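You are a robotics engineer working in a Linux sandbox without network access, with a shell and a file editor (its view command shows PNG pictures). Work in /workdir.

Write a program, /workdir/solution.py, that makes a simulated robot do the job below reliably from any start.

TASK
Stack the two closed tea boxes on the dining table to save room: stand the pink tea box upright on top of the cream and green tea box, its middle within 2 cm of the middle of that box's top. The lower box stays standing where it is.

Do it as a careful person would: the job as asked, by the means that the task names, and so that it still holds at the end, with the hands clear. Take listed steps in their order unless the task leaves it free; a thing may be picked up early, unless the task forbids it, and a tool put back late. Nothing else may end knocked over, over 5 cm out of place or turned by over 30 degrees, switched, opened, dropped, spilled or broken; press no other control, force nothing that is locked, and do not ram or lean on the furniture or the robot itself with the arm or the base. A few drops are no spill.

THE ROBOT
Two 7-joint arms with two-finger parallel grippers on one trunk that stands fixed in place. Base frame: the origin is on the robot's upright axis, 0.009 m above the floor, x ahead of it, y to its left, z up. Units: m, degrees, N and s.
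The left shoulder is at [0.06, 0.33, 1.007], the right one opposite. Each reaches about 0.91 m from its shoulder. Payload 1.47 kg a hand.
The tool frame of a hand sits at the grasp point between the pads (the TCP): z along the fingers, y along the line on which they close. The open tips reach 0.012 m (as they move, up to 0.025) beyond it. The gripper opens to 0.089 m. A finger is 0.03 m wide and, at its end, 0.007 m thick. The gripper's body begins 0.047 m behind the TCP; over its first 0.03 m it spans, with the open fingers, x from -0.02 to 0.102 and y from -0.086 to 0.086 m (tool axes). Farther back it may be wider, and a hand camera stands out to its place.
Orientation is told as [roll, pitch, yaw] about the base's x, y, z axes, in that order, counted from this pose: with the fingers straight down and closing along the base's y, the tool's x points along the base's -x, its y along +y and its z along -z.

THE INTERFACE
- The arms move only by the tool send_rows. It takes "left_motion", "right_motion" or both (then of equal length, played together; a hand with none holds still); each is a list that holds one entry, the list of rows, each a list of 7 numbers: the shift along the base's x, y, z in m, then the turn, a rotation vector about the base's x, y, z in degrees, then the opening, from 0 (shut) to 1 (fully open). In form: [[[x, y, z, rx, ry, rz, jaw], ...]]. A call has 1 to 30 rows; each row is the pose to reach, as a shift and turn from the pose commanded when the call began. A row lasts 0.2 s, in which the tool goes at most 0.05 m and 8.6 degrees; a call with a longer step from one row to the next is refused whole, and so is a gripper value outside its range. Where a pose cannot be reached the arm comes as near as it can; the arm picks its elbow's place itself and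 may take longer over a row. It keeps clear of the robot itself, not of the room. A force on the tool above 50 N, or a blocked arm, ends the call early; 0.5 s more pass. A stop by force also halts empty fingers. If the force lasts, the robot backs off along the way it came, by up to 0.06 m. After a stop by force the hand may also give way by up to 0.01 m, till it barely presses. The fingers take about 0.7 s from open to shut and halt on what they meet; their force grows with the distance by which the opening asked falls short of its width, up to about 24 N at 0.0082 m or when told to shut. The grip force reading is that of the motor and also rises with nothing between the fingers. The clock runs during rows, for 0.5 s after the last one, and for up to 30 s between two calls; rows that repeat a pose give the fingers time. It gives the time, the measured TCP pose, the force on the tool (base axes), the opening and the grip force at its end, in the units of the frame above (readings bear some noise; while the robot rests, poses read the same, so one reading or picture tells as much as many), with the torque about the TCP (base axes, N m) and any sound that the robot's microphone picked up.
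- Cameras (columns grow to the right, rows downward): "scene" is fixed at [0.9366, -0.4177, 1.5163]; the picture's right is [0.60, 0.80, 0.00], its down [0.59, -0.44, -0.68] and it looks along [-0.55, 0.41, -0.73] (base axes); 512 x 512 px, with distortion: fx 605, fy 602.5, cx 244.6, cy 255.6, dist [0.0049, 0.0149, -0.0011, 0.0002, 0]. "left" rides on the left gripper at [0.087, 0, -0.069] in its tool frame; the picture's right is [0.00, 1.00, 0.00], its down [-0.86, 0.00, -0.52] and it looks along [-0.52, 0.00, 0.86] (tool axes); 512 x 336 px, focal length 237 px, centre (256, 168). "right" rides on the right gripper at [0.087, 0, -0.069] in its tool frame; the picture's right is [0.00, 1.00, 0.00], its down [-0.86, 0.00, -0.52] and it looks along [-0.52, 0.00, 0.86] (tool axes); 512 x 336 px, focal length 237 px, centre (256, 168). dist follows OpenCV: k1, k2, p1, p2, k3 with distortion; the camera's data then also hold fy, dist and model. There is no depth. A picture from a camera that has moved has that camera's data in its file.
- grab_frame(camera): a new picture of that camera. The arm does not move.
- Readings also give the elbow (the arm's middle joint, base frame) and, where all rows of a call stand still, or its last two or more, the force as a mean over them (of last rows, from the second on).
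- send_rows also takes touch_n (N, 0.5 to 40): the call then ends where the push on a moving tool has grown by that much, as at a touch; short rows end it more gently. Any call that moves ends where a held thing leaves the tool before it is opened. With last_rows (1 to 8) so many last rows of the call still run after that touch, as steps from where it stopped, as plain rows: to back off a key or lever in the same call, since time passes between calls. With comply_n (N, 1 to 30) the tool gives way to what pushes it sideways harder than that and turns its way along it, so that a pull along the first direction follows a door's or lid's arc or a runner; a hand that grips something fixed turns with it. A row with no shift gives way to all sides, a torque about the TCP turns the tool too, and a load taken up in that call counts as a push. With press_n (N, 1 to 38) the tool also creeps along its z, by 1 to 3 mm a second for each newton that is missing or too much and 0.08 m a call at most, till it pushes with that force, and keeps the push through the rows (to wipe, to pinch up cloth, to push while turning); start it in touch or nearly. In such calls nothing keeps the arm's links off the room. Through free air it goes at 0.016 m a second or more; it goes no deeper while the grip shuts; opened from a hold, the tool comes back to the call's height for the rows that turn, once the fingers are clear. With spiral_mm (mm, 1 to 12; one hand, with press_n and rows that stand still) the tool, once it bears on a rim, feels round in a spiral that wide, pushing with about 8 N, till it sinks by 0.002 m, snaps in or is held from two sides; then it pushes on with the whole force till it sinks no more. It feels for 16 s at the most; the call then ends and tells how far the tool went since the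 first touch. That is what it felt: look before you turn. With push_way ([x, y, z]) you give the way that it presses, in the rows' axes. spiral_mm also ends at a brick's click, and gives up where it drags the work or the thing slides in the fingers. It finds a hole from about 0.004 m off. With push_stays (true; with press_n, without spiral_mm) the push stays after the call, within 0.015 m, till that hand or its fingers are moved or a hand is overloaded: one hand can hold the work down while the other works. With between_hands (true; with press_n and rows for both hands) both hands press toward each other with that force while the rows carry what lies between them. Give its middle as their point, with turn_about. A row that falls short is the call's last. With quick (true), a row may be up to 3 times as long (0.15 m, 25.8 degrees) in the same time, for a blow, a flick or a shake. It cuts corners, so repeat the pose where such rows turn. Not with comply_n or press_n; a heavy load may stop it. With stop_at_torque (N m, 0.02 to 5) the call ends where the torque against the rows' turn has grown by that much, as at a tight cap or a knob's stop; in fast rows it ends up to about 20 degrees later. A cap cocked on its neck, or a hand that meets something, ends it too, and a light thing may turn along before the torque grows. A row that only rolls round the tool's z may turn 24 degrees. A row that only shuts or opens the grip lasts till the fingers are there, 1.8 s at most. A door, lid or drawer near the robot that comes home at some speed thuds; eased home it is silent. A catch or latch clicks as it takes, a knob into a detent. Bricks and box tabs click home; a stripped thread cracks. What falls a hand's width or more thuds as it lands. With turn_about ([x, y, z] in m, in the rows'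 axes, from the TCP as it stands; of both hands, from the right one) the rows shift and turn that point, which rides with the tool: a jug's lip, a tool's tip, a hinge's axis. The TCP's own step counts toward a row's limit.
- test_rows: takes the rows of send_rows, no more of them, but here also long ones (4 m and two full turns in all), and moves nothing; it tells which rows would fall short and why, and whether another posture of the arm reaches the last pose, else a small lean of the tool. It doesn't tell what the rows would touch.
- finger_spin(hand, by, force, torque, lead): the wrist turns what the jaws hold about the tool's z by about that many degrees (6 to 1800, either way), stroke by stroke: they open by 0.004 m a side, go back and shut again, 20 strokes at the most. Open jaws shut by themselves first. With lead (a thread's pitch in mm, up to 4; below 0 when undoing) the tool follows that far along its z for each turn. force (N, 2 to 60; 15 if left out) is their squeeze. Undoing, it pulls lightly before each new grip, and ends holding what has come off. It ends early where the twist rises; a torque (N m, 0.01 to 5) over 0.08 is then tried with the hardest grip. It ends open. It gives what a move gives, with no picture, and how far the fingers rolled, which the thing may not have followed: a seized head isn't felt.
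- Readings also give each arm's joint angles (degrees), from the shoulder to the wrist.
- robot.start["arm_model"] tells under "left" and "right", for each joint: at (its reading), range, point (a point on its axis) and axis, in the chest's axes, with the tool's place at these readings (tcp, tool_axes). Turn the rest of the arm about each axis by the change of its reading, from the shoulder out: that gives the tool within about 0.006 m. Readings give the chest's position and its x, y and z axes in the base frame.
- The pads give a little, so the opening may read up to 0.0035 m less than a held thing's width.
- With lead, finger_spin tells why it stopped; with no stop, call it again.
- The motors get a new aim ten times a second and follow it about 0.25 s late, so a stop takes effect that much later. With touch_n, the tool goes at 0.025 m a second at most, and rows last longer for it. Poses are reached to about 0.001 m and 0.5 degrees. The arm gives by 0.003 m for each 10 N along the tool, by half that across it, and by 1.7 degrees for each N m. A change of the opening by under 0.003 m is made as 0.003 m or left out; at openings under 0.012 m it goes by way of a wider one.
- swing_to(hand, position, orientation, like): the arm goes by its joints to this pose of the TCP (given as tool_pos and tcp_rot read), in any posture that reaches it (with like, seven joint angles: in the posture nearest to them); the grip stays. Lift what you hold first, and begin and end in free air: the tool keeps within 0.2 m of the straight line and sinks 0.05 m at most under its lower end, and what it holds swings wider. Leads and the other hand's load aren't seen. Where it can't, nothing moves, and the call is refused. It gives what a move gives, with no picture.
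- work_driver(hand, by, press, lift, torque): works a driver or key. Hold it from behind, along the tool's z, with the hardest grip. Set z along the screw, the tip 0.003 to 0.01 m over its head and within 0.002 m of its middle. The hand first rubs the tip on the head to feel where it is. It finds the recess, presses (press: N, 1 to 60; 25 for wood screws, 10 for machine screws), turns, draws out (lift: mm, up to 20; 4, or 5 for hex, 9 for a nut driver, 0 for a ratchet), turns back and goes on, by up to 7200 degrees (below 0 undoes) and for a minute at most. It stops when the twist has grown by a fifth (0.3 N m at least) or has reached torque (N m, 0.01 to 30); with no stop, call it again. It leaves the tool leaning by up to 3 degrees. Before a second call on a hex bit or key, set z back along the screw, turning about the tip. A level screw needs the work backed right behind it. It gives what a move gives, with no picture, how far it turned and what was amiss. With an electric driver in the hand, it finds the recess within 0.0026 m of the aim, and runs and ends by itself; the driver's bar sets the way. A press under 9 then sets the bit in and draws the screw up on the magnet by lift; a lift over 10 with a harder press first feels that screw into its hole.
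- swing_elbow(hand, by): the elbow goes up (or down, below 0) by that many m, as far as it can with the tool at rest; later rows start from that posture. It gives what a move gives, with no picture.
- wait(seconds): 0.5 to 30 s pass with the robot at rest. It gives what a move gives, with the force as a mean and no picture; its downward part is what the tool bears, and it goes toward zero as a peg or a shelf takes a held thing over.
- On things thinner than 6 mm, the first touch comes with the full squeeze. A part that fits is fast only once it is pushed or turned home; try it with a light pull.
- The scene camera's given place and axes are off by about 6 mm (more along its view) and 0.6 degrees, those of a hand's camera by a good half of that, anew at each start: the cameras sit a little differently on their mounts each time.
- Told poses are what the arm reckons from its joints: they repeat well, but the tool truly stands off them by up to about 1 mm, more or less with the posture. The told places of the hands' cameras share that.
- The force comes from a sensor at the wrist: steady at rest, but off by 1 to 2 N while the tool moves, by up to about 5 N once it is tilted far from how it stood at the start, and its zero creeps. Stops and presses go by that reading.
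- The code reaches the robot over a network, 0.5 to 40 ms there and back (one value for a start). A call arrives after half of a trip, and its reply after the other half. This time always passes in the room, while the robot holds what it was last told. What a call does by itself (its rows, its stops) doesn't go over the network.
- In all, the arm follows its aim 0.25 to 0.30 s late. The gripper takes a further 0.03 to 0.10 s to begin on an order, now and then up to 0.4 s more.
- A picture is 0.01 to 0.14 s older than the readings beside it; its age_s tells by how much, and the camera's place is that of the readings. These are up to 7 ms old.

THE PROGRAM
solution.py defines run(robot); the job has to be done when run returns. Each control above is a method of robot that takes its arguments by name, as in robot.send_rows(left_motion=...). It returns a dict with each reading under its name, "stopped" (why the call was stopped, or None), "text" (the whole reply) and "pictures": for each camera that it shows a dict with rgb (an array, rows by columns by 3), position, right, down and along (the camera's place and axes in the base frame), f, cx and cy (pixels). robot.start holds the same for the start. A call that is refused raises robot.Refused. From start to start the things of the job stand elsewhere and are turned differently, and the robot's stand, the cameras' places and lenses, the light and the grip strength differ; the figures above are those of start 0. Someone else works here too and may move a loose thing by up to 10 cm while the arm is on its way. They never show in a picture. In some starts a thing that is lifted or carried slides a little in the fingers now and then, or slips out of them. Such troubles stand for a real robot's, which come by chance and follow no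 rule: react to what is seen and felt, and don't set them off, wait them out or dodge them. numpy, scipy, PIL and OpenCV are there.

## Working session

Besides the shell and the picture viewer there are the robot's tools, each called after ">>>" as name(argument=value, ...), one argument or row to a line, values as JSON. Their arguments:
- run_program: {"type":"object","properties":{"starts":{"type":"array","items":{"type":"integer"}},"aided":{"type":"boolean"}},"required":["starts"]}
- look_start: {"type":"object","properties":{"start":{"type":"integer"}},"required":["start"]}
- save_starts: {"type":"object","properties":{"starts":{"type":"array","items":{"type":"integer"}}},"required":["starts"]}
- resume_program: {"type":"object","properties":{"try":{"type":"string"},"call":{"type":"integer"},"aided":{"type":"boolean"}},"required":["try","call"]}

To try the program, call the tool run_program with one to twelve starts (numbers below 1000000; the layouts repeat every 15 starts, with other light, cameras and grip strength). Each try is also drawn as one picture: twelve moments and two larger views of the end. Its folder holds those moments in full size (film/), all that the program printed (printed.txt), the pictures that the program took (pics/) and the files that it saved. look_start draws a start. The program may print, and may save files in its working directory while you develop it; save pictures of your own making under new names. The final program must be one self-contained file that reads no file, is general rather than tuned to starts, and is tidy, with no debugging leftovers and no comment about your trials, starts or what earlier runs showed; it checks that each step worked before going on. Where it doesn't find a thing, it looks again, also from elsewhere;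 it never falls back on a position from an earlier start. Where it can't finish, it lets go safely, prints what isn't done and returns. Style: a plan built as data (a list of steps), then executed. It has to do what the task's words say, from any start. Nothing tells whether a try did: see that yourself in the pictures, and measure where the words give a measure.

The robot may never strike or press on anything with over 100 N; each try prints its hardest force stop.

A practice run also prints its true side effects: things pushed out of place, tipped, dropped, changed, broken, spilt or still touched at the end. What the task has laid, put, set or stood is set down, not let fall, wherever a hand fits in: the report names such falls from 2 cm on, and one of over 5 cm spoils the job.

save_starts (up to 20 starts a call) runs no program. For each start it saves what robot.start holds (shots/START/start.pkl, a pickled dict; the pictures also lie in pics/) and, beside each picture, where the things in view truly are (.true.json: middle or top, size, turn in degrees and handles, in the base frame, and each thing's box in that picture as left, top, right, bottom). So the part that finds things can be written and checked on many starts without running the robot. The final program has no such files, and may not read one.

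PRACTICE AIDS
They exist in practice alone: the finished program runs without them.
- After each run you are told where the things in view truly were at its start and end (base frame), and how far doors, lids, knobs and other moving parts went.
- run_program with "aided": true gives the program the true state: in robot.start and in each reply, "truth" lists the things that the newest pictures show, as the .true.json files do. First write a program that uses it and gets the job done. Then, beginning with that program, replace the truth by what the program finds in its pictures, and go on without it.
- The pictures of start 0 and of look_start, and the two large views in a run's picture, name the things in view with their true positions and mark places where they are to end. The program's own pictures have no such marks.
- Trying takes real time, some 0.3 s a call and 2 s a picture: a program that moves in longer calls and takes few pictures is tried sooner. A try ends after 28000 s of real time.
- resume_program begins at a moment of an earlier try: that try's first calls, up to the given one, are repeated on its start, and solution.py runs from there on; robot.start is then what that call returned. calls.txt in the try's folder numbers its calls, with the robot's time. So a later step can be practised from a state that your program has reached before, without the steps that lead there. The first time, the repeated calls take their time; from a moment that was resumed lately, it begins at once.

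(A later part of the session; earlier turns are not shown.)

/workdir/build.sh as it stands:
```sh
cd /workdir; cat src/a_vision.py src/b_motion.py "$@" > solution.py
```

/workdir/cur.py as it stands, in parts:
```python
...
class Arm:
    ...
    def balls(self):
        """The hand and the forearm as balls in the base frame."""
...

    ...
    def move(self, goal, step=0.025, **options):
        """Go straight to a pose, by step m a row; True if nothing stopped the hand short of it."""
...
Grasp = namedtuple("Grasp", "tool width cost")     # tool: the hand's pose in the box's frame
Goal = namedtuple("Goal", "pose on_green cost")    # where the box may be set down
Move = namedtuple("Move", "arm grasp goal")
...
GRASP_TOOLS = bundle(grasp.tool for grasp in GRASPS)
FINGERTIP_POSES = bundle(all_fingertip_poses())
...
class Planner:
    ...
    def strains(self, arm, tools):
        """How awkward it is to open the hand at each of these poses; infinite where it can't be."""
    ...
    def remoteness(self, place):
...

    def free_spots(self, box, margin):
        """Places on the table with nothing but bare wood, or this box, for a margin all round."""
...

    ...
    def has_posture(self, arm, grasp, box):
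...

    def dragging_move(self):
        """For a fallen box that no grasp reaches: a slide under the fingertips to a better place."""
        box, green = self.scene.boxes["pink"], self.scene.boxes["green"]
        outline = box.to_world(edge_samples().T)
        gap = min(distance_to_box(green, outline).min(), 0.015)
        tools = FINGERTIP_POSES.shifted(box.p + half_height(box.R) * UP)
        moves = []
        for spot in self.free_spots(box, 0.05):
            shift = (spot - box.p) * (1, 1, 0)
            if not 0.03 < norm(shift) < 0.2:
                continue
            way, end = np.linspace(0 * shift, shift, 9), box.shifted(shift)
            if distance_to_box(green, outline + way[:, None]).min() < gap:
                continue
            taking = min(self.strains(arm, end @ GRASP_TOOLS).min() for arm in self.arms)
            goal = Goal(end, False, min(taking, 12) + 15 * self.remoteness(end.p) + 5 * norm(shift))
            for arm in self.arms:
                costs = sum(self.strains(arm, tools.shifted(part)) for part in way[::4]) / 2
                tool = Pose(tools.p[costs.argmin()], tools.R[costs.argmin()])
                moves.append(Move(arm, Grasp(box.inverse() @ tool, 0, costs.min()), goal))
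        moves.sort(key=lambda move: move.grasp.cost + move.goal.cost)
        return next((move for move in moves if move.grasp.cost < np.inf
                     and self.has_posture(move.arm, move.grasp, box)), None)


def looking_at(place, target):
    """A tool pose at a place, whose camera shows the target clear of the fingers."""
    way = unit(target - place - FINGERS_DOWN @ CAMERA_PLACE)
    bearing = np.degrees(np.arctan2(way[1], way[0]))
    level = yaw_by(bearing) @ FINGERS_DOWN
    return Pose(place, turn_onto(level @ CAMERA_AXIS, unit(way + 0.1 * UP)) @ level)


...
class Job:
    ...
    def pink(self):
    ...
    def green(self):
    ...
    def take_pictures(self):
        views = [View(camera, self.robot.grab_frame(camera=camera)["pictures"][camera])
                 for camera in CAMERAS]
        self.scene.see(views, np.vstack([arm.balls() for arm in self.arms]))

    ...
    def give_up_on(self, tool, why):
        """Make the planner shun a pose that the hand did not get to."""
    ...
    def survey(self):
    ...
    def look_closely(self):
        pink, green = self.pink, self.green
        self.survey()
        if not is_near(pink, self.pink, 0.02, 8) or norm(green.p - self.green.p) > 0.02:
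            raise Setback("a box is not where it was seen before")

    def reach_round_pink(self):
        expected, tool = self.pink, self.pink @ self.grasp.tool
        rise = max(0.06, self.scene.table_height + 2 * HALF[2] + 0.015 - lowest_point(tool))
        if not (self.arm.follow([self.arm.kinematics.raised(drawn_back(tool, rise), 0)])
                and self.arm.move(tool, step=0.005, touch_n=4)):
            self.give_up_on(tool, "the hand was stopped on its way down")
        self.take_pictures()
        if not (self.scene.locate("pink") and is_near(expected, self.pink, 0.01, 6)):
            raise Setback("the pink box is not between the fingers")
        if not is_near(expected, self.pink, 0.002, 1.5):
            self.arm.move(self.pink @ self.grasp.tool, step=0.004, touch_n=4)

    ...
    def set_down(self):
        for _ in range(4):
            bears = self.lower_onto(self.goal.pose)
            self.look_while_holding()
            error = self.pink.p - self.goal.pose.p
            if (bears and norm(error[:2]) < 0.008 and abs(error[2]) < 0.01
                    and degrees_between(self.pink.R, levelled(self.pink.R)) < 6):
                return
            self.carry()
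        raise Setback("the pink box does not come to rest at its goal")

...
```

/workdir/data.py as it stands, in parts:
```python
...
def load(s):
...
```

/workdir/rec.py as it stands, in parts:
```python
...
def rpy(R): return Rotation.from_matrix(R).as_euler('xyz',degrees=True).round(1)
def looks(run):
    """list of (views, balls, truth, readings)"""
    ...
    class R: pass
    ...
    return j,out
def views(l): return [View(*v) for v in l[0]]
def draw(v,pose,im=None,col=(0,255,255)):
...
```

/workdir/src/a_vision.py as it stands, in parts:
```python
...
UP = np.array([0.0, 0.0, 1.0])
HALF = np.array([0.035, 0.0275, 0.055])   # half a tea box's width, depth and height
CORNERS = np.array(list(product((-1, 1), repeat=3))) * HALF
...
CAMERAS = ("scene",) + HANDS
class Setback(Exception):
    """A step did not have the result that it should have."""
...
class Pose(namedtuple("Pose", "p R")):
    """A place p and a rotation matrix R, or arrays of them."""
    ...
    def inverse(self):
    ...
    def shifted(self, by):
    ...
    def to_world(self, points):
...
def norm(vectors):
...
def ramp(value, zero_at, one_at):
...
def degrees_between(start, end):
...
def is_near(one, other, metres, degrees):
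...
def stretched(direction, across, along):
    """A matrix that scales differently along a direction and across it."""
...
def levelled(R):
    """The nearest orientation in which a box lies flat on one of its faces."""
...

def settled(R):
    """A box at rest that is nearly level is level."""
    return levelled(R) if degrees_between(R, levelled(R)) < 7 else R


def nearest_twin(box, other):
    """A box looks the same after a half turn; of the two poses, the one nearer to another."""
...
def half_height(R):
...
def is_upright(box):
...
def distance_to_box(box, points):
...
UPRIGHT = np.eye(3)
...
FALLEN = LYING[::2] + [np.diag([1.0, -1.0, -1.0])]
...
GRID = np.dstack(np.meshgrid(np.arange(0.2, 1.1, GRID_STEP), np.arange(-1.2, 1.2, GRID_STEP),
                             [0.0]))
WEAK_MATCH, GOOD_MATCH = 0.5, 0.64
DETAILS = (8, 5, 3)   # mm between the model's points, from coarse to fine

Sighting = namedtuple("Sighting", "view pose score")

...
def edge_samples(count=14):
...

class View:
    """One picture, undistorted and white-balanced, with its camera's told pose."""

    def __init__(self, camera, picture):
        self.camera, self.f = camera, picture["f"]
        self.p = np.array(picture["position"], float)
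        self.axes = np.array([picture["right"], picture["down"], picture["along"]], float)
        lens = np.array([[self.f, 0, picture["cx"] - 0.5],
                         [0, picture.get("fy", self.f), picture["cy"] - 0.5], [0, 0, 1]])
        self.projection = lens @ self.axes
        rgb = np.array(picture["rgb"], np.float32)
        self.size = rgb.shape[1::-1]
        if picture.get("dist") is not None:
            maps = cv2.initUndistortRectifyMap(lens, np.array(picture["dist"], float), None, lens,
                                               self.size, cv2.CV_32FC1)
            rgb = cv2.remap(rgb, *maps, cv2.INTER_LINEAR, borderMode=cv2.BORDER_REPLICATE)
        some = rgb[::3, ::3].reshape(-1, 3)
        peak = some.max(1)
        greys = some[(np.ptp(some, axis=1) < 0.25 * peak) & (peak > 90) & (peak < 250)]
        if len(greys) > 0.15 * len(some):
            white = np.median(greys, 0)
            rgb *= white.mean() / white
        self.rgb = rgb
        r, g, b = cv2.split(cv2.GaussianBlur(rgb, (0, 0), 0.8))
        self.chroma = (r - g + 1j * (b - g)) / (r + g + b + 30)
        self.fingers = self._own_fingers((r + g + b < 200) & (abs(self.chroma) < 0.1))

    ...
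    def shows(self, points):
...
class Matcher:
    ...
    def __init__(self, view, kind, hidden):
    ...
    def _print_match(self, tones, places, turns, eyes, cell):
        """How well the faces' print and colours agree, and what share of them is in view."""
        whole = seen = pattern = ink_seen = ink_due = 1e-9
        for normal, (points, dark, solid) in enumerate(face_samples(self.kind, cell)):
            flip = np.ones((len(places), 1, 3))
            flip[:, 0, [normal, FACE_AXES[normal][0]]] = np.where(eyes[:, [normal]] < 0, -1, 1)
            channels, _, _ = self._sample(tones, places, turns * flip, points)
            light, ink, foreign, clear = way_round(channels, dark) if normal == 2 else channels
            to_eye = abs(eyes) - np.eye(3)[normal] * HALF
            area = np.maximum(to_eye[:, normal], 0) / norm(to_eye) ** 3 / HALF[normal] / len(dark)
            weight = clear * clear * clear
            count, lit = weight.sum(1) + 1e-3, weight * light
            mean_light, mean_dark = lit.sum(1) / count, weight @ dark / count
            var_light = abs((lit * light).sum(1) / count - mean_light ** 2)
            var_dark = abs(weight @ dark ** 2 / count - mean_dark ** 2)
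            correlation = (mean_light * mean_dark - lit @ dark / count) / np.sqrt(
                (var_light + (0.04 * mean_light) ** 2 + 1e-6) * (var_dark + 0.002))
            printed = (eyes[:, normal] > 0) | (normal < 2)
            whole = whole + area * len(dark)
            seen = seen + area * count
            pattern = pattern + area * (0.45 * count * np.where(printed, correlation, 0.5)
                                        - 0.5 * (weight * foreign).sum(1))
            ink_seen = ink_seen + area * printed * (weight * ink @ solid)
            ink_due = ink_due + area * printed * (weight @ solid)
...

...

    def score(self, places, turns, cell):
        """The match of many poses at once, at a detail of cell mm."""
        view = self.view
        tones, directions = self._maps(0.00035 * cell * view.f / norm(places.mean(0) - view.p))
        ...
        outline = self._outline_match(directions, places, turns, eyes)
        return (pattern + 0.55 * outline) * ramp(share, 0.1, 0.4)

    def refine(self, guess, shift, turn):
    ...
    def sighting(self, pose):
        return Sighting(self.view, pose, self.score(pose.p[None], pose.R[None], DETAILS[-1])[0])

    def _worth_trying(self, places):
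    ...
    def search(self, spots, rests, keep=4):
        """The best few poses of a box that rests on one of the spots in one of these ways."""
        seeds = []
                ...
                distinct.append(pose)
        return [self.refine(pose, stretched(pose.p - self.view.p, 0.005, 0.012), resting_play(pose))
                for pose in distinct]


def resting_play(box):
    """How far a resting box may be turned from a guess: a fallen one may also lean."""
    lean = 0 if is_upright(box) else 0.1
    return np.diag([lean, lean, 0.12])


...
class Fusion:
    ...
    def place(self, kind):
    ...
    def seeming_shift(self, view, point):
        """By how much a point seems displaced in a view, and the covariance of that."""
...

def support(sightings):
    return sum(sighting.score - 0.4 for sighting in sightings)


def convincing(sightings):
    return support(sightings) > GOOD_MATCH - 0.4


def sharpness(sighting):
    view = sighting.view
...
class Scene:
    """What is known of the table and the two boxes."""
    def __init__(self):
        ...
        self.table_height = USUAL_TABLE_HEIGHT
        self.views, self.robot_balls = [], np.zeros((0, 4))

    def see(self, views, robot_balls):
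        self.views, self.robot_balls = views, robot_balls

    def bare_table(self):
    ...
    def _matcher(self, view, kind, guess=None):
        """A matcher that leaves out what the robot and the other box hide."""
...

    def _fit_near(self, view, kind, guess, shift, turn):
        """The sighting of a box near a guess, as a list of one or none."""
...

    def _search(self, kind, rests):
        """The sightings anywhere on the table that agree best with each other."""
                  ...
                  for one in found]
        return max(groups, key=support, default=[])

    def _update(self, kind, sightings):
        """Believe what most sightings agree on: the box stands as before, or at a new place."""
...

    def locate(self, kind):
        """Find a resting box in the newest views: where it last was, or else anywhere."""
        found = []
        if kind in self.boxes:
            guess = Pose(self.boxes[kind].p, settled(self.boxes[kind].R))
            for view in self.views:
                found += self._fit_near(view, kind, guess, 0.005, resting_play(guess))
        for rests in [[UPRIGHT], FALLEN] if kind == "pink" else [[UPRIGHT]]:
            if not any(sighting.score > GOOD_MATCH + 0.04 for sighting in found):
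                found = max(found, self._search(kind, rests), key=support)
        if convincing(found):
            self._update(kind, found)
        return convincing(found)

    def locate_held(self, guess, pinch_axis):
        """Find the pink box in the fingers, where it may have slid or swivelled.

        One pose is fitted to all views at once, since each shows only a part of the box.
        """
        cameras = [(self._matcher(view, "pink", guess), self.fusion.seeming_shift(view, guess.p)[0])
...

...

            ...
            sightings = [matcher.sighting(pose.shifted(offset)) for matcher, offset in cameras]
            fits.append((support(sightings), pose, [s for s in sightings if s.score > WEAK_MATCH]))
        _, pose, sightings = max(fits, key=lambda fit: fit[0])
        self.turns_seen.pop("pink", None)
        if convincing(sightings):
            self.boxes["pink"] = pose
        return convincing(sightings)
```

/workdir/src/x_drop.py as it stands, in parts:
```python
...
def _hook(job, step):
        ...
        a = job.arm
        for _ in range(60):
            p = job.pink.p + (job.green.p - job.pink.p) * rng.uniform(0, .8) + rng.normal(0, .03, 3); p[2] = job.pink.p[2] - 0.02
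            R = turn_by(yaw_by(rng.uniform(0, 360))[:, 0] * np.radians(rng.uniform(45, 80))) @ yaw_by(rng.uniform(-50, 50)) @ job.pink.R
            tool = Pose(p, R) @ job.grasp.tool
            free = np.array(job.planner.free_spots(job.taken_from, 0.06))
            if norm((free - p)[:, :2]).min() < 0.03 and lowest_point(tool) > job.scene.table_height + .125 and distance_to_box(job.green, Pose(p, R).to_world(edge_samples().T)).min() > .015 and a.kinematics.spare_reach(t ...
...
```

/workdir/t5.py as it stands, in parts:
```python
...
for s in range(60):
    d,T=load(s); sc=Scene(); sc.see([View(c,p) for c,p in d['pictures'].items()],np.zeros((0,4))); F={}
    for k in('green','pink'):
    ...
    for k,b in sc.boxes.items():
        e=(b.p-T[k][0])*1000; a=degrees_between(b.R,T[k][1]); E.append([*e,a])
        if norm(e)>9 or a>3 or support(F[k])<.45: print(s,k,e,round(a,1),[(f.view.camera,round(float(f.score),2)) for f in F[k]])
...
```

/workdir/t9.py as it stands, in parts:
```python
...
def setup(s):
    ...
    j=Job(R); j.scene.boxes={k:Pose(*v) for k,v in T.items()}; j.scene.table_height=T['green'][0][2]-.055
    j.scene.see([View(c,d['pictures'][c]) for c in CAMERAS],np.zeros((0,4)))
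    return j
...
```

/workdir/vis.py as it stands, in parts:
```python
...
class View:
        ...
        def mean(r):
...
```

```bash
cd /workdir && python3 - <<'E'
b=open('src/a_vision.py').read()
def rep(x,y,n=1):
    global b
    assert b.count(x)==1,x
    b=b.replace(x,y)
rep('''class View:
''','''def colour_cast(picture):
    """A camera's tint, judged from the greyish things in a wide view of the room."""
    some = np.array(picture["rgb"], np.float32)[::3, ::3].reshape(-1, 3)
    peak = some.max(1)
    greys = some[(np.ptp(some, axis=1) < 0.25 * peak) & (peak > 90) & (peak < 250)]
    white = np.median(greys, 0) if len(greys) > 0.15 * len(some) else np.ones(3, np.float32)
    return white / white.mean()


class View:
''')
rep('def __init__(self, camera, picture):','def __init__(self, camera, picture, cast):')
rep('''        rgb = np.array(picture["rgb"], np.float32)
        self.size''','''        rgb = np.array(picture["rgb"], np.float32) / cast
        self.size''')
rep('''        some = rgb[::3, ::3].reshape(-1, 3)
        peak = some.max(1)
        greys = some[(np.ptp(some, axis=1) < 0.25 * peak) & (peak > 90) & (peak < 250)]
        if len(greys) > 0.15 * len(some):
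            white = np.median(greys, 0)
            rgb *= white.mean() / white
''','')
rep('''        whole = seen = pattern = ink_seen = ink_due = 1e-9
''','''        whole, seen, pattern, ink_seen, ink_due = 1e-6, 1e-9, 0, 0, 0
''')
rep('''Sighting = namedtuple("Sighting", "view pose score")''','''Sighting = namedtuple("Sighting", "view pose score share")   # share: how much of it is in view''')
rep('''    def score(self, places, turns, cell):
        """The match of many poses at once, at a detail of cell mm."""
''','''    def _match(self, places, turns, cell):
''')
rep('''        return (pattern + 0.55 * outline) * ramp(share, 0.1, 0.4)
''','''        return (pattern + 0.55 * outline) * ramp(share, 0.1, 0.4), share

    def score(self, places, turns, cell):
        """The match of many poses at once, at a detail of cell mm."""
        return self._match(places, turns, cell)[0]
''')
rep('''        return Sighting(self.view, pose, self.score(pose.p[None], pose.R[None], DETAILS[-1])[0])
''','''        (score,), (share,) = self._match(pose.p[None], pose.R[None], DETAILS[-1])
        return Sighting(self.view, pose, score, share)
''')
rep('''        return [self.refine(pose, stretched(pose.p - self.view.p, 0.005, 0.012), resting_play(pose))
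                for pose in distinct]


def resting_play(box):
    """How far a resting box may be turned from a guess: a fallen one may also lean."""
    lean = 0 if is_upright(box) else 0.1
    return np.diag([lean, lean, 0.12])
''','''        return [self.refine(pose, stretched(pose.p - self.view.p, 0.005, 0.012),
                            LEVEL_PLAY if is_upright(pose) else LEANING_PLAY) for pose in distinct]
''')
rep('''DETAILS = (8, 5, 3)   # mm between the model's points, from coarse to fine
''','''DETAILS = (8, 5, 3)   # mm between the model's points, from coarse to fine
LEVEL_PLAY, LEANING_PLAY = np.diag([0, 0, 0.12]), np.diag([0.1, 0.1, 0.12])   # rad off a guess
''')
rep('''def settled(R):
    """A box at rest that is nearly level is level."""
    return levelled(R) if degrees_between(R, levelled(R)) < 7 else R
''','''def lean_of(R):
    return degrees_between(R, levelled(R))


def settled(R):
    """A box at rest that is nearly level is level."""
    return levelled(R) if lean_of(R) < 7 else R
''')
rep('''def support(sightings):
    return sum(sighting.score - 0.4 for sighting in sightings)
''','''def hits(sightings):
    return [sighting for sighting in sightings if sighting.score > WEAK_MATCH]


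def support(sightings):
    """Matches speak for a pose; a clear view of the place without a match speaks against it."""
    misses = sum(sighting.score < 0.3 and sighting.share > 0.8 for sighting in sightings)
    return sum(sighting.score - 0.4 for sighting in hits(sightings)) - 0.15 * misses
''')
rep('''        self.views, self.robot_balls = [], np.zeros((0, 4))

    def see(self, views, robot_balls):
        self.views, self.robot_balls = views, robot_balls
''','''        self.casts = {}
        self.views, self.robot_balls = [], np.zeros((0, 4))

    def see(self, pictures, robot_balls):
        self.casts = self.casts or {camera: colour_cast(pictures[camera]) for camera in pictures}
        self.views = [View(camera, pictures[camera], self.casts[camera]) for camera in pictures]
        self.robot_balls = robot_balls
''')
i=b.index('    def _fit_near'); j=b.index('    def _search')
b=b[:i]+'''    def _fit_near(self, kind, guess, shift, views):
        """What these views show of a resting box within some shift of a guess."""
        guess, sightings = Pose(guess.p, settled(guess.R)), []
        for view in views:
            if view.shows(guess.to_world(CORNERS)).any():
                offset, doubt = self.fusion.seeming_shift(view, guess.p)
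                sightings.append(self._matcher(view, kind, guess).refine(
                    guess.shifted(offset), np.linalg.cholesky(doubt + shift ** 2 * np.eye(3)),
                    LEVEL_PLAY if lean_of(guess.R) < 1 else LEANING_PLAY))
        return sightings

'''+b[j:]
rep('''        return max(groups, key=support, default=[])
''','''        groups = sorted({frozenset(map(id, group)): group for group in groups}.values(), key=support)
        for group in groups[-3:]:
            others = [view for view in self.views if all(view is not s.view for s in group)]
            group += self._fit_near(kind, max(group, key=sharpness).pose, 0.01, others)
        return max(groups[-3:], key=support, default=[])
''')
i=b.index('    def locate(self, kind):'); j=b.index('    def locate_held')
b=b[:i]+'''    def locate(self, kind):
        """Find a resting box in the newest views: where it last was, or else anywhere.

        Where it was seen at rest before, a weaker match is believed than at a new place.
        """
        nearby = self._fit_near(kind, self.boxes[kind], 0.005, self.views) if kind in self.boxes else []

        def credit(sightings):
            return support(sightings) + 0.15 * (sightings is nearby and kind in self.turns_seen)

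        found = nearby
        for rests in [[UPRIGHT], FALLEN] if kind == "pink" else [[UPRIGHT]]:
            if credit(found) < 0.43 or all(sighting.score < GOOD_MATCH for sighting in found):
                found = max(found, self._search(kind, rests), key=credit)
        if credit(found) > ENOUGH_SUPPORT:
            self._update(kind, hits(found))
        return credit(found) > ENOUGH_SUPPORT

'''+b[j:]
rep('''def convincing(sightings):
    return support(sightings) > GOOD_MATCH - 0.4


''','')
rep('WEAK_MATCH, GOOD_MATCH = 0.5, 0.64','WEAK_MATCH, GOOD_MATCH, ENOUGH_SUPPORT = 0.5, 0.68, 0.24')
rep('''            fits.append((support(sightings), pose, [s for s in sightings if s.score > WEAK_MATCH]))
        _, pose, sightings = max(fits, key=lambda fit: fit[0])
        self.turns_seen.pop("pink", None)
        if convincing(sightings):
            self.boxes["pink"] = pose
        return convincing(sightings)''','''            fits.append((sum(sighting.score for sighting in sightings), pose, sightings))
        _, pose, sightings = max(fits, key=lambda fit: fit[0])
        seen = support(hits(sightings)) > ENOUGH_SUPPORT
        self.boxes["pink"] = pose if seen else guess
        self.turns_seen.pop("pink", None)
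        return seen''')
open('src/a_vision.py','w').write(b)

b=open('src/b_motion.py').read()
rep('''        views = [View(camera, self.robot.grab_frame(camera=camera)["pictures"][camera])
                 for camera in CAMERAS]
        self.scene.see(views, np.vstack([arm.balls() for arm in self.arms]))''','''        pictures = {name: self.robot.grab_frame(camera=name)["pictures"][name] for name in CAMERAS}
        self.scene.see(pictures, np.vstack([arm.balls() for arm in self.arms]))''')
rep('''        pink, green = self.pink, self.green
        self.survey()
        if not is_near(pink, self.pink, 0.02, 8) or norm(green.p - self.green.p) > 0.02:
            raise''','''        pink, green = self.pink, self.green
        self.take_pictures()
        self.scene.locate("green")
        if not (self.scene.locate("pink") and is_near(pink, self.pink, 0.02, 8)
                and norm(green.p - self.green.p) < 0.02):
            raise''')
rep('''            raise Setback("the pink box is not between the fingers")''','''            self.give_up_on(tool, "the pink box is not between the fingers")''')
rep('degrees_between(self.pink.R, levelled(self.pink.R)) < 6','lean_of(self.pink.R) < 6')
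open('src/b_motion.py','w').write(b)
t=open('t5.py').read()
t=t.replace("sc.see([View(c,p) for c,p in d['pictures'].items()],","sc.see(d['pictures'],").replace("a=degrees_between(b.R,T[k][1])","a=degrees_between(nearest_twin(b,Pose(*T[k])).R,T[k][1])")
open('t5.py','w').write(t)
t=open('t9.py').read()
t=t.replace("[View(c,d['pictures'][c]) for c in CAMERAS]","d['pictures']")
open('t9.py','w').write(t)
t=open('rec.py').read()
t=t.replace("View(*v) for","View(*v,colour_cast(v[1])) for")
open('rec.py','w').write(t)
E
cat src/a_vision.py src/b_motion.py > cur.py
cat > t12.py <<'E'
from rec import *
import time
old=Scene._update
def upd(s,k,f): s.f=f; old(s,k,f)
Scene._update=upd
for run,idx in (('014_start15',[0,1,2,4,5,6]),('014_start18',[0,1,2,4,5,6,7]),('014_start16',[0,1,2,4,5,6]),('014_start25',[0,1,2,4,5,6]),('014_start24',[0,1,2,4,5]),('014_start19',[0,1,2,4,5,6,7,8,9])):
    j,L=looks(run); sc=j.scene
    for i in idx:
        t=time.time()
        sc.see(dict(L[i][0]),L[i][1]); sc.locate('green')
        if i==4: sc.turns_seen.pop('pink')
        ok=sc.locate('pink'); b=sc.boxes['pink']; T=L[i][2].get('pink')
        print(run,i,ok,*((b.p,rpy(b.R),[f"{x.view.camera[0]}{x.score:.2f}" for x in sc.f],((b.p-T['centre'])*1000).round(1) if T else '',T and T['tilt']) if ok else ''),round(time.time()-t,1))
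    if run=='014_start24': pickle.dump((sc.boxes,sc.table_height),open('s24.pkl','wb'))
E
python3 t12.py & python3 t5.py > t5.out; wait; cat t5.out
```

```text
014_start15 0 True [ 0.618 -0.17   0.791] [  0.    0.  119.4] ['l0.77', 's0.78', 'r0.79'] [-0.3 -4.4 -1.3] 0 1.8
014_start15 1 True [ 0.619 -0.168  0.79 ] [  0.    0.  119.6] ['s0.79', 'l0.71', 'r0.91'] [ 1.1 -2.5 -2. ] 0 0.3
014_start15 2 True [ 0.619 -0.168  0.79 ] [  0.    0.  119.7] ['s0.74', 'l0.72', 'r0.71'] [ 1.3 -2.5 -2.1] 0 0.3
014_start15 4 True [ 0.764 -0.082  0.79 ] [ 0.   0.  84.2] ['r0.54', 's0.59'] [ 15.6 287.5 765.7] 90 3.1
014_start15 5 True [ 0.764 -0.082  0.79 ] [ 0.   0.  84.3] ['s0.57'] [ 15.6 287.4 765.6] 90 2.8
014_start15 6 True [ 0.764 -0.082  0.79 ] [ 0.   0.  84.3] ['s0.57'] [ 15.6 287.4 765.6] 90 2.6
014_start18 0 True [0.665 0.103 0.801] [  0.    0.  169.8] ['r0.80', 's0.81', 'l0.82'] [-1.2  0.8 -0.8] 0 1.6
014_start18 1 True [0.667 0.102 0.801] [  0.   0. 170.] ['s0.81', 'l0.95', 'r0.77'] [ 0.5  0.3 -1.4] 0 0.3
014_start18 2 True [0.667 0.102 0.8  ] [  0.    0.  170.1] ['s0.77', 'l0.73', 'r0.75'] [ 0.8  0.2 -2.4] 0 0.3
014_start18 4 False 2.6
014_start18 5 False 3.3
014_start18 6 False 3.6
014_start18 7 False 3.2
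014_start16 0 True [0.646 0.013 0.791] [  0.    0.  102.6] ['l0.80', 'r0.80', 's0.85'] [ 2.4  0.7 -1.1] 0 1.8
014_start16 1 True [0.644 0.012 0.792] [  0.    0.  102.5] ['s0.86', 'l0.95', 'r0.79'] [-0.3 -0.   0.3] 0 0.3
014_start16 2 True [0.644 0.012 0.792] [  0.    0.  102.5] ['s0.85', 'l0.94', 'r0.75'] [-0.1  0.1  0.1] 0 0.3
014_start16 4 True [ 0.715 -0.037  0.773] [141.1 -90.    0. ] ['l0.91', 'r0.79', 's0.88'] [-0.2  0.3  0.7] 90 3.5
014_start16 5 True [ 0.715 -0.037  0.773] [141.1 -90.    0. ] ['s0.88', 'l1.00', 'r0.79'] [-0.1  0.3  0.5] 90 0.3
014_start16 6 True [ 0.715 -0.037  0.772] [141.1 -90.    0. ] ['s0.61', 'l0.57', 'r0.67'] [-0.1  0.3  0.4] 90 3.8
014_start25 0 True [0.563 0.009 0.788] [ 0.   0.  93.8] ['l0.83', 'r0.85', 's0.87'] [ 1.6  2.  -2.3] 0 1.7
014_start25 1 True [0.561 0.008 0.789] [ 0.   0.  93.6] ['s0.86', 'l0.84', 'r0.96'] [-0.1  0.6 -1.3] 0 0.3
014_start25 2 True [0.561 0.008 0.788] [ 0.   0.  93.7] ['s0.71', 'l0.77', 'r0.74'] [ 0.   0.6 -1.8] 0 0.3
014_start25 4 True [ 0.613 -0.075  0.76 ] [90.   0.   6.2] ['s0.91', 'l0.70'] [ 0.5  1.  -1.9] 90 3.1
014_start25 5 True [ 0.612 -0.075  0.76 ] [90.   0.   6.2] ['s0.90', 'l0.71', 'r0.94'] [-0.1  1.  -1.6] 90 0.3
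014_start25 6 True [ 0.612 -0.075  0.761] [90.   0.   6.3] ['s0.74', 'l0.59', 'r0.85'] [-0.3  1.2 -0.7] 90 0.3
014_start24 0 True [ 0.827 -0.04   0.787] [   0.     0.  -172.1] ['l0.71', 's0.83', 'r0.83'] [-0.4  0.5 -2.8] 0 1.9
014_start24 1 True [ 0.829 -0.04   0.787] [   0.     0.  -172.4] ['s0.83', 'l0.78', 'r0.99'] [ 1.8  0.6 -3.3] 0 0.3
014_start24 2 True [ 0.829 -0.04   0.786] [   0.     0.  -172.6] ['s0.67', 'l0.79', 'r0.75'] [ 1.9  0.5 -3.6] 0 0.3
014_start24 4 True [ 0.904 -0.096  0.762] [ -90.   -0. -143.] ['l0.63', 'r0.68', 's0.96'] [ 3.2  2.5 -0.3] 90 3.3
014_start24 5 True [ 0.904 -0.097  0.762] [ -90.    -0.  -143.2] ['s0.96', 'l0.61', 'r0.82'] [3.2 2.5 0. ] 90 0.2
014_start19 0 True [ 0.811 -0.168  0.783] [ 0.   0.  41.6] ['r0.82', 's0.85', 'l0.87'] [ 6.8 -2.3 -6.9] 0 1.4
014_start19 1 True [ 0.805 -0.166  0.786] [ 0.   0.  41.7] ['s0.87', 'l0.78', 'r0.93'] [ 0.6 -0.4 -4.4] 0 0.3
014_start19 2 True [ 0.805 -0.166  0.786] [ 0.   0.  41.8] ['s0.73', 'l0.77', 'r0.68'] [ 0.6 -0.4 -4.3] 0 0.3
014_start19 4 True [ 0.716 -0.256  0.751] [-89.9  10.  120.9] ['s0.80'] [  0.9  -8.3 -12.4] 90 2.8
014_start19 5 True [ 0.717 -0.25   0.763] [-90.   -0.  119.4] ['s0.81', 'r0.89'] [ 2.3 -1.7 -0.4] 90 0.4
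014_start19 6 True [ 0.717 -0.249  0.761] [-90.   -0.  119.4] ['s0.81', 'r0.88'] [ 1.9 -1.1 -1.6] 90 0.3
014_start19 7 True [ 0.716 -0.249  0.762] [-90.   -0.  119.3] ['s0.80', 'r0.93'] [ 1.1 -0.7 -1.5] 90 0.3
014_start19 8 True [ 0.716 -0.248  0.761] [-90.   -0.  119.4] ['s0.80', 'r0.93'] [ 1.  -0.5 -1.7] 90 0.3
014_start19 9 True [ 0.716 -0.248  0.762] [-90.   -0.  119.4] ['s0.81', 'r0.94'] [ 1.1 -0.3 -0.9] 90 0.3
2 green [10.5 -1.3 -9.8] 0.5 [('left', 0.61), ('scene', 0.86), ('right', 0.61)]
2 pink [ 3.  -0.8 -9.1] 0.3 [('right', 0.76), ('left', 0.77), ('scene', 0.84)]
5 green [12.6 -0.4 -4.6] 1.2 [('left', 0.71), ('right', 0.77)]
5 pink [10.8 -0.8 -2. ] 1.1 [('scene', 0.65), ('left', 0.79), ('right', 0.79)]
7 green [ 0.  -0.5  4.1] 0.1 [('scene', 0.53), ('left', 0.62)]
16 green [ 9.9 -1.  -7.2] 1.6 [('right', 0.59), ('scene', 0.75)]
19 pink [ 6.1 -2.2 -6.4] 0.3 [('right', 0.83), ('scene', 0.85), ('left', 0.87)]
22 green [ 0.4  4.1 -3.9] 0.0 [('left', 0.72)]
29 green [ 9.3 -4.3 -9.2] 0.4 [('right', 0.66), ('left', 0.79), ('scene', 0.81)]
31 green [ 8.4 -3.8 -7.3] 1.6 [('left', 0.63), ('right', 0.7), ('scene', 0.85)]
33 green [  0.  -10.5   0.7] 0.3 [('left', 0.58), ('scene', 0.78)]
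36 green [ 7.   5.3 -5. ] 0.2 [('scene', 0.66), ('right', 0.77)]
44 green [  8.    5.8 -13.9] 0.6 [('right', 0.72), ('scene', 0.76)]
44 pink [ 7.8 -4.2 -2.2] 0.9 [('scene', 0.79), ('left', 0.8)]
45 green [ 4.9  3.5 -8.4] 0.7 [('right', 0.69), ('left', 0.72), ('scene', 0.75)]
46 green [  3.5  -1.  -11.1] 1.0 [('scene', 0.76), ('right', 0.84)]
46 pink [ 4.8 -1.4 -8.4] 0.5 [('left', 0.73), ('scene', 0.81), ('right', 0.82)]
51 green [ 6.5 -0.1 -7.7] 0.1 [('left', 0.69), ('scene', 0.78), ('right', 0.82)]
54 green [ 3.8 -1.6 -0. ] 2.7 [('right', 0.66)]
97.65222764015198
[ 2.3 -0.8 -2.2  0.6] [3.3 2.5 3.5 0.4]
```

```bash
cd /workdir && python3 - <<'E'
b=open('src/a_vision.py').read()
i=b.index('    def _search'); j=b.index('    def _update')
b=b[:i]+'''    def _candidates(self, kind, rests):
        """What looks like this box, and more so than like the other one, anywhere on the table."""
        spots = GRID[cv2.dilate(self.bare_table(), np.ones((19, 19))) > 0] + self.table_height * UP
        if kind == "pink" and "green" in self.boxes:
            under_green = norm((spots - self.boxes["green"].p)[:, :2]) < 0.04
            spots = np.vstack([spots, spots[under_green] + 2 * HALF * UP])
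        for view in self.views:
            rival = self._matcher(view, "green" if kind == "pink" else "pink")
            for sighting in hits(self._matcher(view, kind).search(spots, rests)):
                foot = sighting.pose.p - half_height(sighting.pose.R) * UP
                if norm(spots - foot).min() < 0.04 and sighting.score > rival.sighting(sighting.pose).score:
                    yield sighting

    def _search(self, kind, rests):
        """The sightings anywhere on the table that agree best with each other."""
        found = sorted(self._candidates(kind, rests), key=lambda sighting: sighting.score)
        groups = {}
        for one in found:
            group = {other.view: other for other in found + [one]
                     if norm(other.pose.p - one.pose.p) < 0.045
                     and abs(np.diag(other.pose.R.T @ one.pose.R)).min() > 0.95}
            groups[frozenset(map(id, group.values()))] = list(group.values())
        best = sorted(groups.values(), key=support)[-3:]
        for group in best:
            others = [view for view in self.views if all(view is not s.view for s in group)]
            group += self._fit_near(kind, max(group, key=sharpness).pose, 0.01, others)
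        return max(best, key=support, default=[])

'''+b[j:]
open('src/a_vision.py','w').write(b)
E
cat src/a_vision.py src/b_motion.py > cur.py
cat > t13.py <<'E'
from rec import *
import cur
j,L=looks('014_start24'); sc=j.scene; sc.boxes,sc.table_height=pickle.load(open('s24.pkl','rb')); sc.see(dict(L[5][0]),L[5][1])
pl=j.planner; box=j.pink
print(pl.dragging_move())
for along in (-.04,0,.04):
  for side in (-.02,0,.02):
    tools=FINGERTIP_POSES.shifted(box.p+half_height(box.R)*UP+along*box.R[:,2]+side*box.R[:,0])
    print(along,side,[pl.strains(a,tools).min() for a in j.arms])
print([(s-box.p)[:2] for s in pl.free_spots(box,.05) if norm((s-box.p)[:2])<.2])
E
python3 t13.py
```

```text
None
-0.04 -0.02 [np.float64(inf), np.float64(3.334317698347899)]
-0.04 0 [np.float64(inf), np.float64(2.1377827118095)]
-0.04 0.02 [np.float64(inf), np.float64(2.3463741335357002)]
0 -0.02 [np.float64(inf), np.float64(inf)]
0 0 [np.float64(inf), np.float64(inf)]
0 0.02 [np.float64(inf), np.float64(2.574417418261292)]
0.04 -0.02 [np.float64(inf), np.float64(inf)]
0.04 0 [np.float64(inf), np.float64(inf)]
0.04 0.02 [np.float64(inf), np.float64(inf)]
[array([-0.192, -0.015]), array([-0.096, -0.015]), array([-0.064, -0.015]), array([-0.032, -0.015]), array([-0.   , -0.015]), array([-0.192,  0.017]), array([-0.16 ,  0.017]), array([-0.128,  0.017]), array([-0.096,  0.017]), array([-0.064,  0.017]), array([-0.032,  0.017]), array([-0.192,  0.049]), array([-0.16 ,  0.049]), array([-0.128,  0.049]), array([-0.096,  0.049]), array([-0.064,  0.049]), array([-0.032,  0.049]), array([0.128, 0.049]), array([0.16 , 0.049]), array([0.192, 0.049]), array([-0.16 ,  0.081]), array([-0.128,  0.081]), array([-0.096,  0.081]), array([-0.064,  0.081]), array([-0.032,  0.081]), array([-0.   ,  0.081]), array([0.096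, 0.081]), array([0.128, 0.081]), array([0.16 , 0.081]), array([-0.16 ,  0.113]), array([-0.128,  0.113]), array([-0.096,  0.113]), array([-0.064,  0.113]), array([-0.032,  0.113]), array([-0.   ,  0.113]), array([0.032, 0.113]), array([0.064, 0.113]), array([0.096, 0.113]), array([0.128, 0.113]), array([0.16 , 0.113]), array([-0.128,  0.145]), array([-0.096,  0.145]), array([-0.064,  0.145]), array([-0.032,  0.145]), array([-0.   ,  0.145]), array([0.032, 0.145]), array([0.064, 0.145]), array([-0.064,  0.177]), array([-0.032,  0.177]), array([-0.   ,  0.177]), array([0.032, 0.177])]
```

```bash
cd /workdir && python3 - <<'E'
b=open('src/b_motion.py').read()
def rep(x,y,n=1):
    global b
    assert b.count(x)==1,x
    b=b.replace(x,y)
i=b.index('    def dragging_move'); j=b.index('def looking_at')
b=b[:i]+'''    def goals_for_dragging(self, box):
        """Where a box can slide without meeting the green one; best where it is easily gripped."""
        green, outline = self.scene.boxes["green"], box.to_world(edge_samples().T)
        gap = min(distance_to_box(green, outline).min(), 0.015)
        for spot in self.free_spots(box, 0.05):
            shift = (spot - box.p) * (1, 1, 0)
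            swept = np.linspace(outline, outline + shift, 9)
            if 0.03 < norm(shift) < 0.2 and distance_to_box(green, swept).min() >= gap:
                end = box.shifted(shift)
                taking = min(self.strains(arm, end @ GRASP_TOOLS).min() for arm in self.arms)
                yield Goal(end, False, min(taking, 12) + 15 * self.remoteness(end.p) + 5 * norm(shift))

    def dragging_move(self):
        """For a fallen box that no grasp reaches: a slide under the fingertips, or None."""
        box, moves = self.scene.boxes["pink"], []
        top, lengthwise = box.p + half_height(box.R) * UP, box.R[:, 2] * (1, 1, 0)
        for goal, arm, offset in product(self.goals_for_dragging(box), self.arms, (0, 0.035, -0.035)):
            tools = FINGERTIP_POSES.shifted(top + offset * lengthwise)
            costs = 50 * abs(offset) + sum(self.strains(arm, tools.shifted(part * (goal.pose.p - box.p)))
                                           for part in (0, 0.5, 1)) / 2
            tool = Pose(tools.p[costs.argmin()], tools.R[costs.argmin()])
            moves.append(Move(arm, Grasp(box.inverse() @ tool, 0, costs.min()), goal))
        moves.sort(key=lambda move: move.grasp.cost + move.goal.cost)
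        return next((move for move in moves if move.grasp.cost < np.inf
                     and self.has_posture(move.arm, move.grasp, box)), None)


'''+b[j:]
open('src/b_motion.py','w').write(b)
x=open('src/x_drop.py').read()
x=x.replace("free_spots(job.taken_from, 0.06)","free_spots(job.taken_from, 0.075)").replace("range(60)","range(300)").replace("rng.uniform(45, 80)","rng.uniform(60, 90)")
open('src/x_drop.py','w').write(x)
E
cat src/a_vision.py src/b_motion.py > cur.py; python3 t13.py | head -3 | cut -c1-200; sh build.sh src/z_debug.py; grep -n "send_rows\|grab" runs/014_start24/calls.txt | sed -n 16,24p | tr '\n' ';'; grep -n "send_rows\|grab" runs/014_start16/calls.txt | sed -n 16,24p | tr '\n' ';';grep -n "send_rows\|grab" runs/014_start25/calls.txt | sed -n 16,24p | tr '\n' ';'
```

```text
None
-0.04 -0.02 [np.float64(inf), np.float64(3.334317698347899)]
-0.04 0 [np.float64(inf), np.float64(2.1377827118095)]
19:19 24.3 s grab_frame;20:20 24.3 s grab_frame;22:22 27.4 s send_rows;23:23 28.7 s send_rows;24:24 30.1 s send_rows;25:25 31.5 s send_rows;26:26 33.6 s send_rows;27:27 33.7 s grab_frame;28:28 33.7 s grab_frame;19:19 21.8 s grab_frame;20:20 21.9 s grab_frame;22:22 25.4 s send_rows;23:23 26.8 s send_rows;24:24 27.9 s send_rows;25:25 29.3 s send_rows;26:26 31.5 s send_rows;27:27 31.5 s grab_frame;28:28 31.6 s grab_frame;19:19 20.1 s grab_frame;20:20 20.1 s grab_frame;22:22 24.3 s send_rows;23:23 25.6 s send_rows;24:24 27.0 s send_rows;25:25 28.3 s send_rows;26:26 30.4 s send_rows;27:27 30.4 s grab_frame;28:28 30.5 s grab_frame;
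```

```bash
cd /workdir && cat >> t13.py <<'E'
print()
for g in pl.goals_for_dragging(box):
    sh=g.pose.p-box.p
    if sh[0]>0 or sh[1]>.09: continue
    o=[]
    for off in (-.035,-.042):
        tools=FINGERTIP_POSES.shifted(box.p+half_height(box.R)*UP+off*box.R[:,2])
        o.append([float(pl.strains(j.arms[1],tools.shifted(k*sh)).min().round(1)) for k in (0,.5,1)]+[float(sum(pl.strains(j.arms[1],tools.shifted(k*sh)) for k in (0,.5,1)).min().round(1))])
    print(sh[:2],round(g.cost,1),o)
E
python3 t13.py | tail -n +12
```

```text
[-0.032 -0.015] 25.3 [[inf, 2.2, 2.3, inf], [2.0, 2.2, 2.2, 6.9]]
[-0.064  0.017] 15.6 [[inf, 1.9, 1.6, inf], [2.0, 1.7, 1.2, 7.0]]
[-0.032  0.017] 25.4 [[inf, 2.1, 1.7, inf], [2.0, 2.0, 1.4, 6.5]]
[-0.096  0.049] 14.3 [[inf, 1.7, 0.0, inf], [2.0, 1.5, 0.0, 5.4]]
[-0.064  0.049] 15.4 [[inf, 1.4, 0.3, inf], [2.0, 1.1, 0.2, 4.3]]
[-0.032  0.049] 25.7 [[inf, 1.6, 1.1, inf], [2.0, 1.4, 0.7, 4.7]]
[-0.16   0.081] 13.3 [[inf, 0.0, 0.0, inf], [2.0, 0.0, 0.0, 3.6]]
[-0.128  0.081] 13.8 [[inf, 1.0, 0.0, inf], [2.0, 0.2, 0.0, 3.2]]
[-0.096  0.081] 14.4 [[inf, 0.8, 0.0, inf], [2.0, 0.4, 0.0, 2.9]]
[-0.064  0.081] 15.3 [[inf, 1.0, 0.0, inf], [2.0, 0.9, 0.0, 3.4]]
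[-0.032  0.081] 16.9 [[inf, 1.6, 0.6, inf], [2.0, 1.1, 0.5, 5.2]]
[-0.     0.081] 26.4 [[inf, 1.4, inf, inf], [2.0, 1.3, 1.7, inf]]
```

```bash
cd /workdir && sed -i 's/(0, 0.035, -0.035)/(0, 0.042, -0.042)/' src/b_motion.py && cat src/a_vision.py src/b_motion.py > cur.py; sh build.sh src/z_debug.py
```

```text
(no output)
```

>>> resume_program(
  try="014_start24",
  call=26,
  aided=true,
)

```text
start 24: the program ran to its end; ended at 100 s after 57 calls; force stops 0; side effects: none; picture: runs/015_start24/film.png
truly, at the start (base frame, m): lotus tea box middle [0.827, -0.041, 0.79], turned 7.0 degrees; jasmine tea box middle [0.766, -0.151, 0.79], turned -24.0 degrees
truly, at the end (base frame, m): lotus tea box middle [0.766, -0.15, 0.9], turned 81.0 degrees; jasmine tea box middle [0.767, -0.151, 0.79], turned -24.0 degrees; chilli salt jar lid middle [0.953, -0.058, 0.818], turned -136.0 degrees; tissue packet middle [0.843, -0.233, 0.755], turned -46.0 degrees
Could not choose hand, grasp and goal: no grasp within reach leads to the stack.
Done: the pink box stands on the green one, 1 mm from the middle of its top.
```

>>> resume_program(
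  try="014_start16",
  call=26,
  aided=true,
)

```text
start 16: the program ran to its end; ended at 75 s after 38 calls; force stops 0; side effects: none; picture: runs/016_start16/film.png
truly, at the start (base frame, m): lotus tea box middle [0.644, 0.012, 0.792], turned 102.0 degrees; jasmine tea box middle [0.799, 0.001, 0.792], turned 120.0 degrees
truly, at the end (base frame, m): lotus tea box middle [0.799, 0.002, 0.902], turned 119.0 degrees; jasmine tea box middle [0.799, 0.0, 0.792], turned 120.0 degrees; chilli salt jar lid middle [0.905, 0.016, 0.821], turned -135.0 degrees; chilli salt jar middle [0.905, 0.016, 0.781], turned -135.0 degrees; tissue packet middle [0.799, -0.161, 0.757], turned -45.0 degrees
Done: the pink box stands on the green one, 1 mm from the middle of its top.
```

>>> resume_program(
  try="014_start25",
  call=26,
  aided=true,
)

```text
start 25: the program ran to its end; ended at 65 s after 36 calls; force stops 0; side effects: none; picture: runs/017_start25/film.png
truly, at the start (base frame, m): lotus tea box middle [0.561, 0.007, 0.79], turned -87.0 degrees; jasmine tea box middle [0.685, 0.052, 0.79], turned -103.0 degrees
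truly, at the end (base frame, m): lotus tea box middle [0.685, 0.053, 0.9], turned -103.0 degrees; jasmine tea box middle [0.685, 0.052, 0.79], turned -103.0 degrees; chilli salt jar lid middle [0.874, 0.0, 0.818], turned -132.0 degrees; chilli salt jar middle [0.874, 0.0, 0.779], turned -132.0 degrees; tissue packet middle [0.776, -0.181, 0.755], turned -42.0 degrees; celadon tea cup middle [0.922, -0.125, 0.757], turned -132.0 degrees
Done: the pink box stands on the green one, 2 mm from the middle of its top.
```

```bash
cd /workdir && grep -h "held \|grasp 0\| ! \| ? " runs/015_start24/log.txt runs/016_start16/log.txt runs/017_start25/log.txt | sed -E 's/ +/ /g' | cut -c1-170; sh build.sh src/z_debug.py src/x_drop.py
```

```text
 grasp 0 lean 145 goal [ 0.744 -0.016 0.7654] rpy [90. -0. 36.9] False pinch z -0.051
 ! 48.4 [ 0.8674 -0.0607 0.8173] [-0.5 0.1 0.1] ['stopped in row 12 (right hand): the force on the tool changed by as much as was asked']
 grasp 0.07 lean 100 goal [ 0.7711 -0.1526 0.8976] rpy [ 0. 0. 80.9] True pinch z -0.03
 held True [ 0.7386 -0.013 0.9321] rpy [96.8 0.4 38.3] s0.62 l0.89 r0.54 slid [ 0.6 0.2 -4.9] 7.0 ERR [-0.4 1. -1.9] tilt 95 yaw 38.0
 held True [ 0.7701 -0.1507 0.9373] rpy [ 2.2 0.4 80.8] s0.60 l0.86 r0.48 slid [ 2.7 -0.5 -1. ] 2.2 ERR [ 3.1 0.3 -1.7] tilt 0 yaw 81.0
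 ! 92.7 [ 0.7563 -0.149 0.8676] [-2.2 -1.9 1.4] ['stopped in row 9 (left hand): the force on the tool changed by as much as was asked']
 held True [ 0.7685 -0.1495 0.8988] rpy [ 2.1 0. 81.2] s0.61 l0.82 r0.51 slid [0.7 0.9 0.5] 2.1 ERR [ 2.5 0.5 -1.2] tilt 0 yaw 81.0
 grasp 0.055 lean 100 goal [0.802 0.0012 0.8944] rpy [ 0. 0. -60.9] True pinch z -0.03
 held True [ 0.7164 -0.0376 0.9376] rpy [177.6 85.1 138.3] s0.62 l0.67 r0.63 slid [ 2.1 -1.2 -3.9] 5.0 ERR [0.4 0.4 0.6] tilt 95 yaw -40.0
 held True [ 0.7987 -0. 0.9405] rpy [ -0.1 0.5 -60.4] s0.79 l0.64 r0.63 slid [-0.1 -0.5 0.2] 0.4 ERR [ 0.7 -0. 0.5] tilt 1 yaw 119.0
 ! 66.9 [0.7941 0.0102 0.869 ] [-0.8 0.2 -0.6] ['stopped in row 8 (left hand): the force on the tool changed by as much as was asked']
 held True [0.799 0.0015 0.902 ] rpy [ -0. 0. -60.9] s0.80 l0.66 r0.62 slid [-0.3 0.1 -0.1] 0.2 ERR [-0. -0.5 0. ] tilt 0 yaw 119.0
 grasp 0.07 lean 70 goal [0.6884 0.0517 0.8985] rpy [ 0. 0. 76.9] True pinch z 0.031
 held True [ 0.615 -0.0766 0.9393] rpy [90.2 -0. 6.4] s0.77 l0.59 r0.77 slid [2.2 0.4 1.4] 0.4 ERR [ 2. -1.6 0.3] tilt 90 yaw -174.0
 held True [0.6857 0.0484 0.9355] rpy [-1.3 -0.5 77.1] s0.89 l0.71 r0.86 slid [ 1. -3.3 -4.2] 1.4 ERR [ 0.7 -0.6 -0.5] tilt 1 yaw -103.0
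 ! 59.0 [0.6773 0.0544 0.9342] [ 0.4 0.2 -1. ] ['stopped in row 9 (right hand): the force on the tool changed by as much as was asked']
 held True [0.6852 0.052 0.8996] rpy [ 0.2 -0.1 77.2] s0.89 l0.74 r0.82 slid [0.1 0.4 0.9] 0.5 ERR [ 0.2 -1. -0.4] tilt 0 yaw -103.0
```

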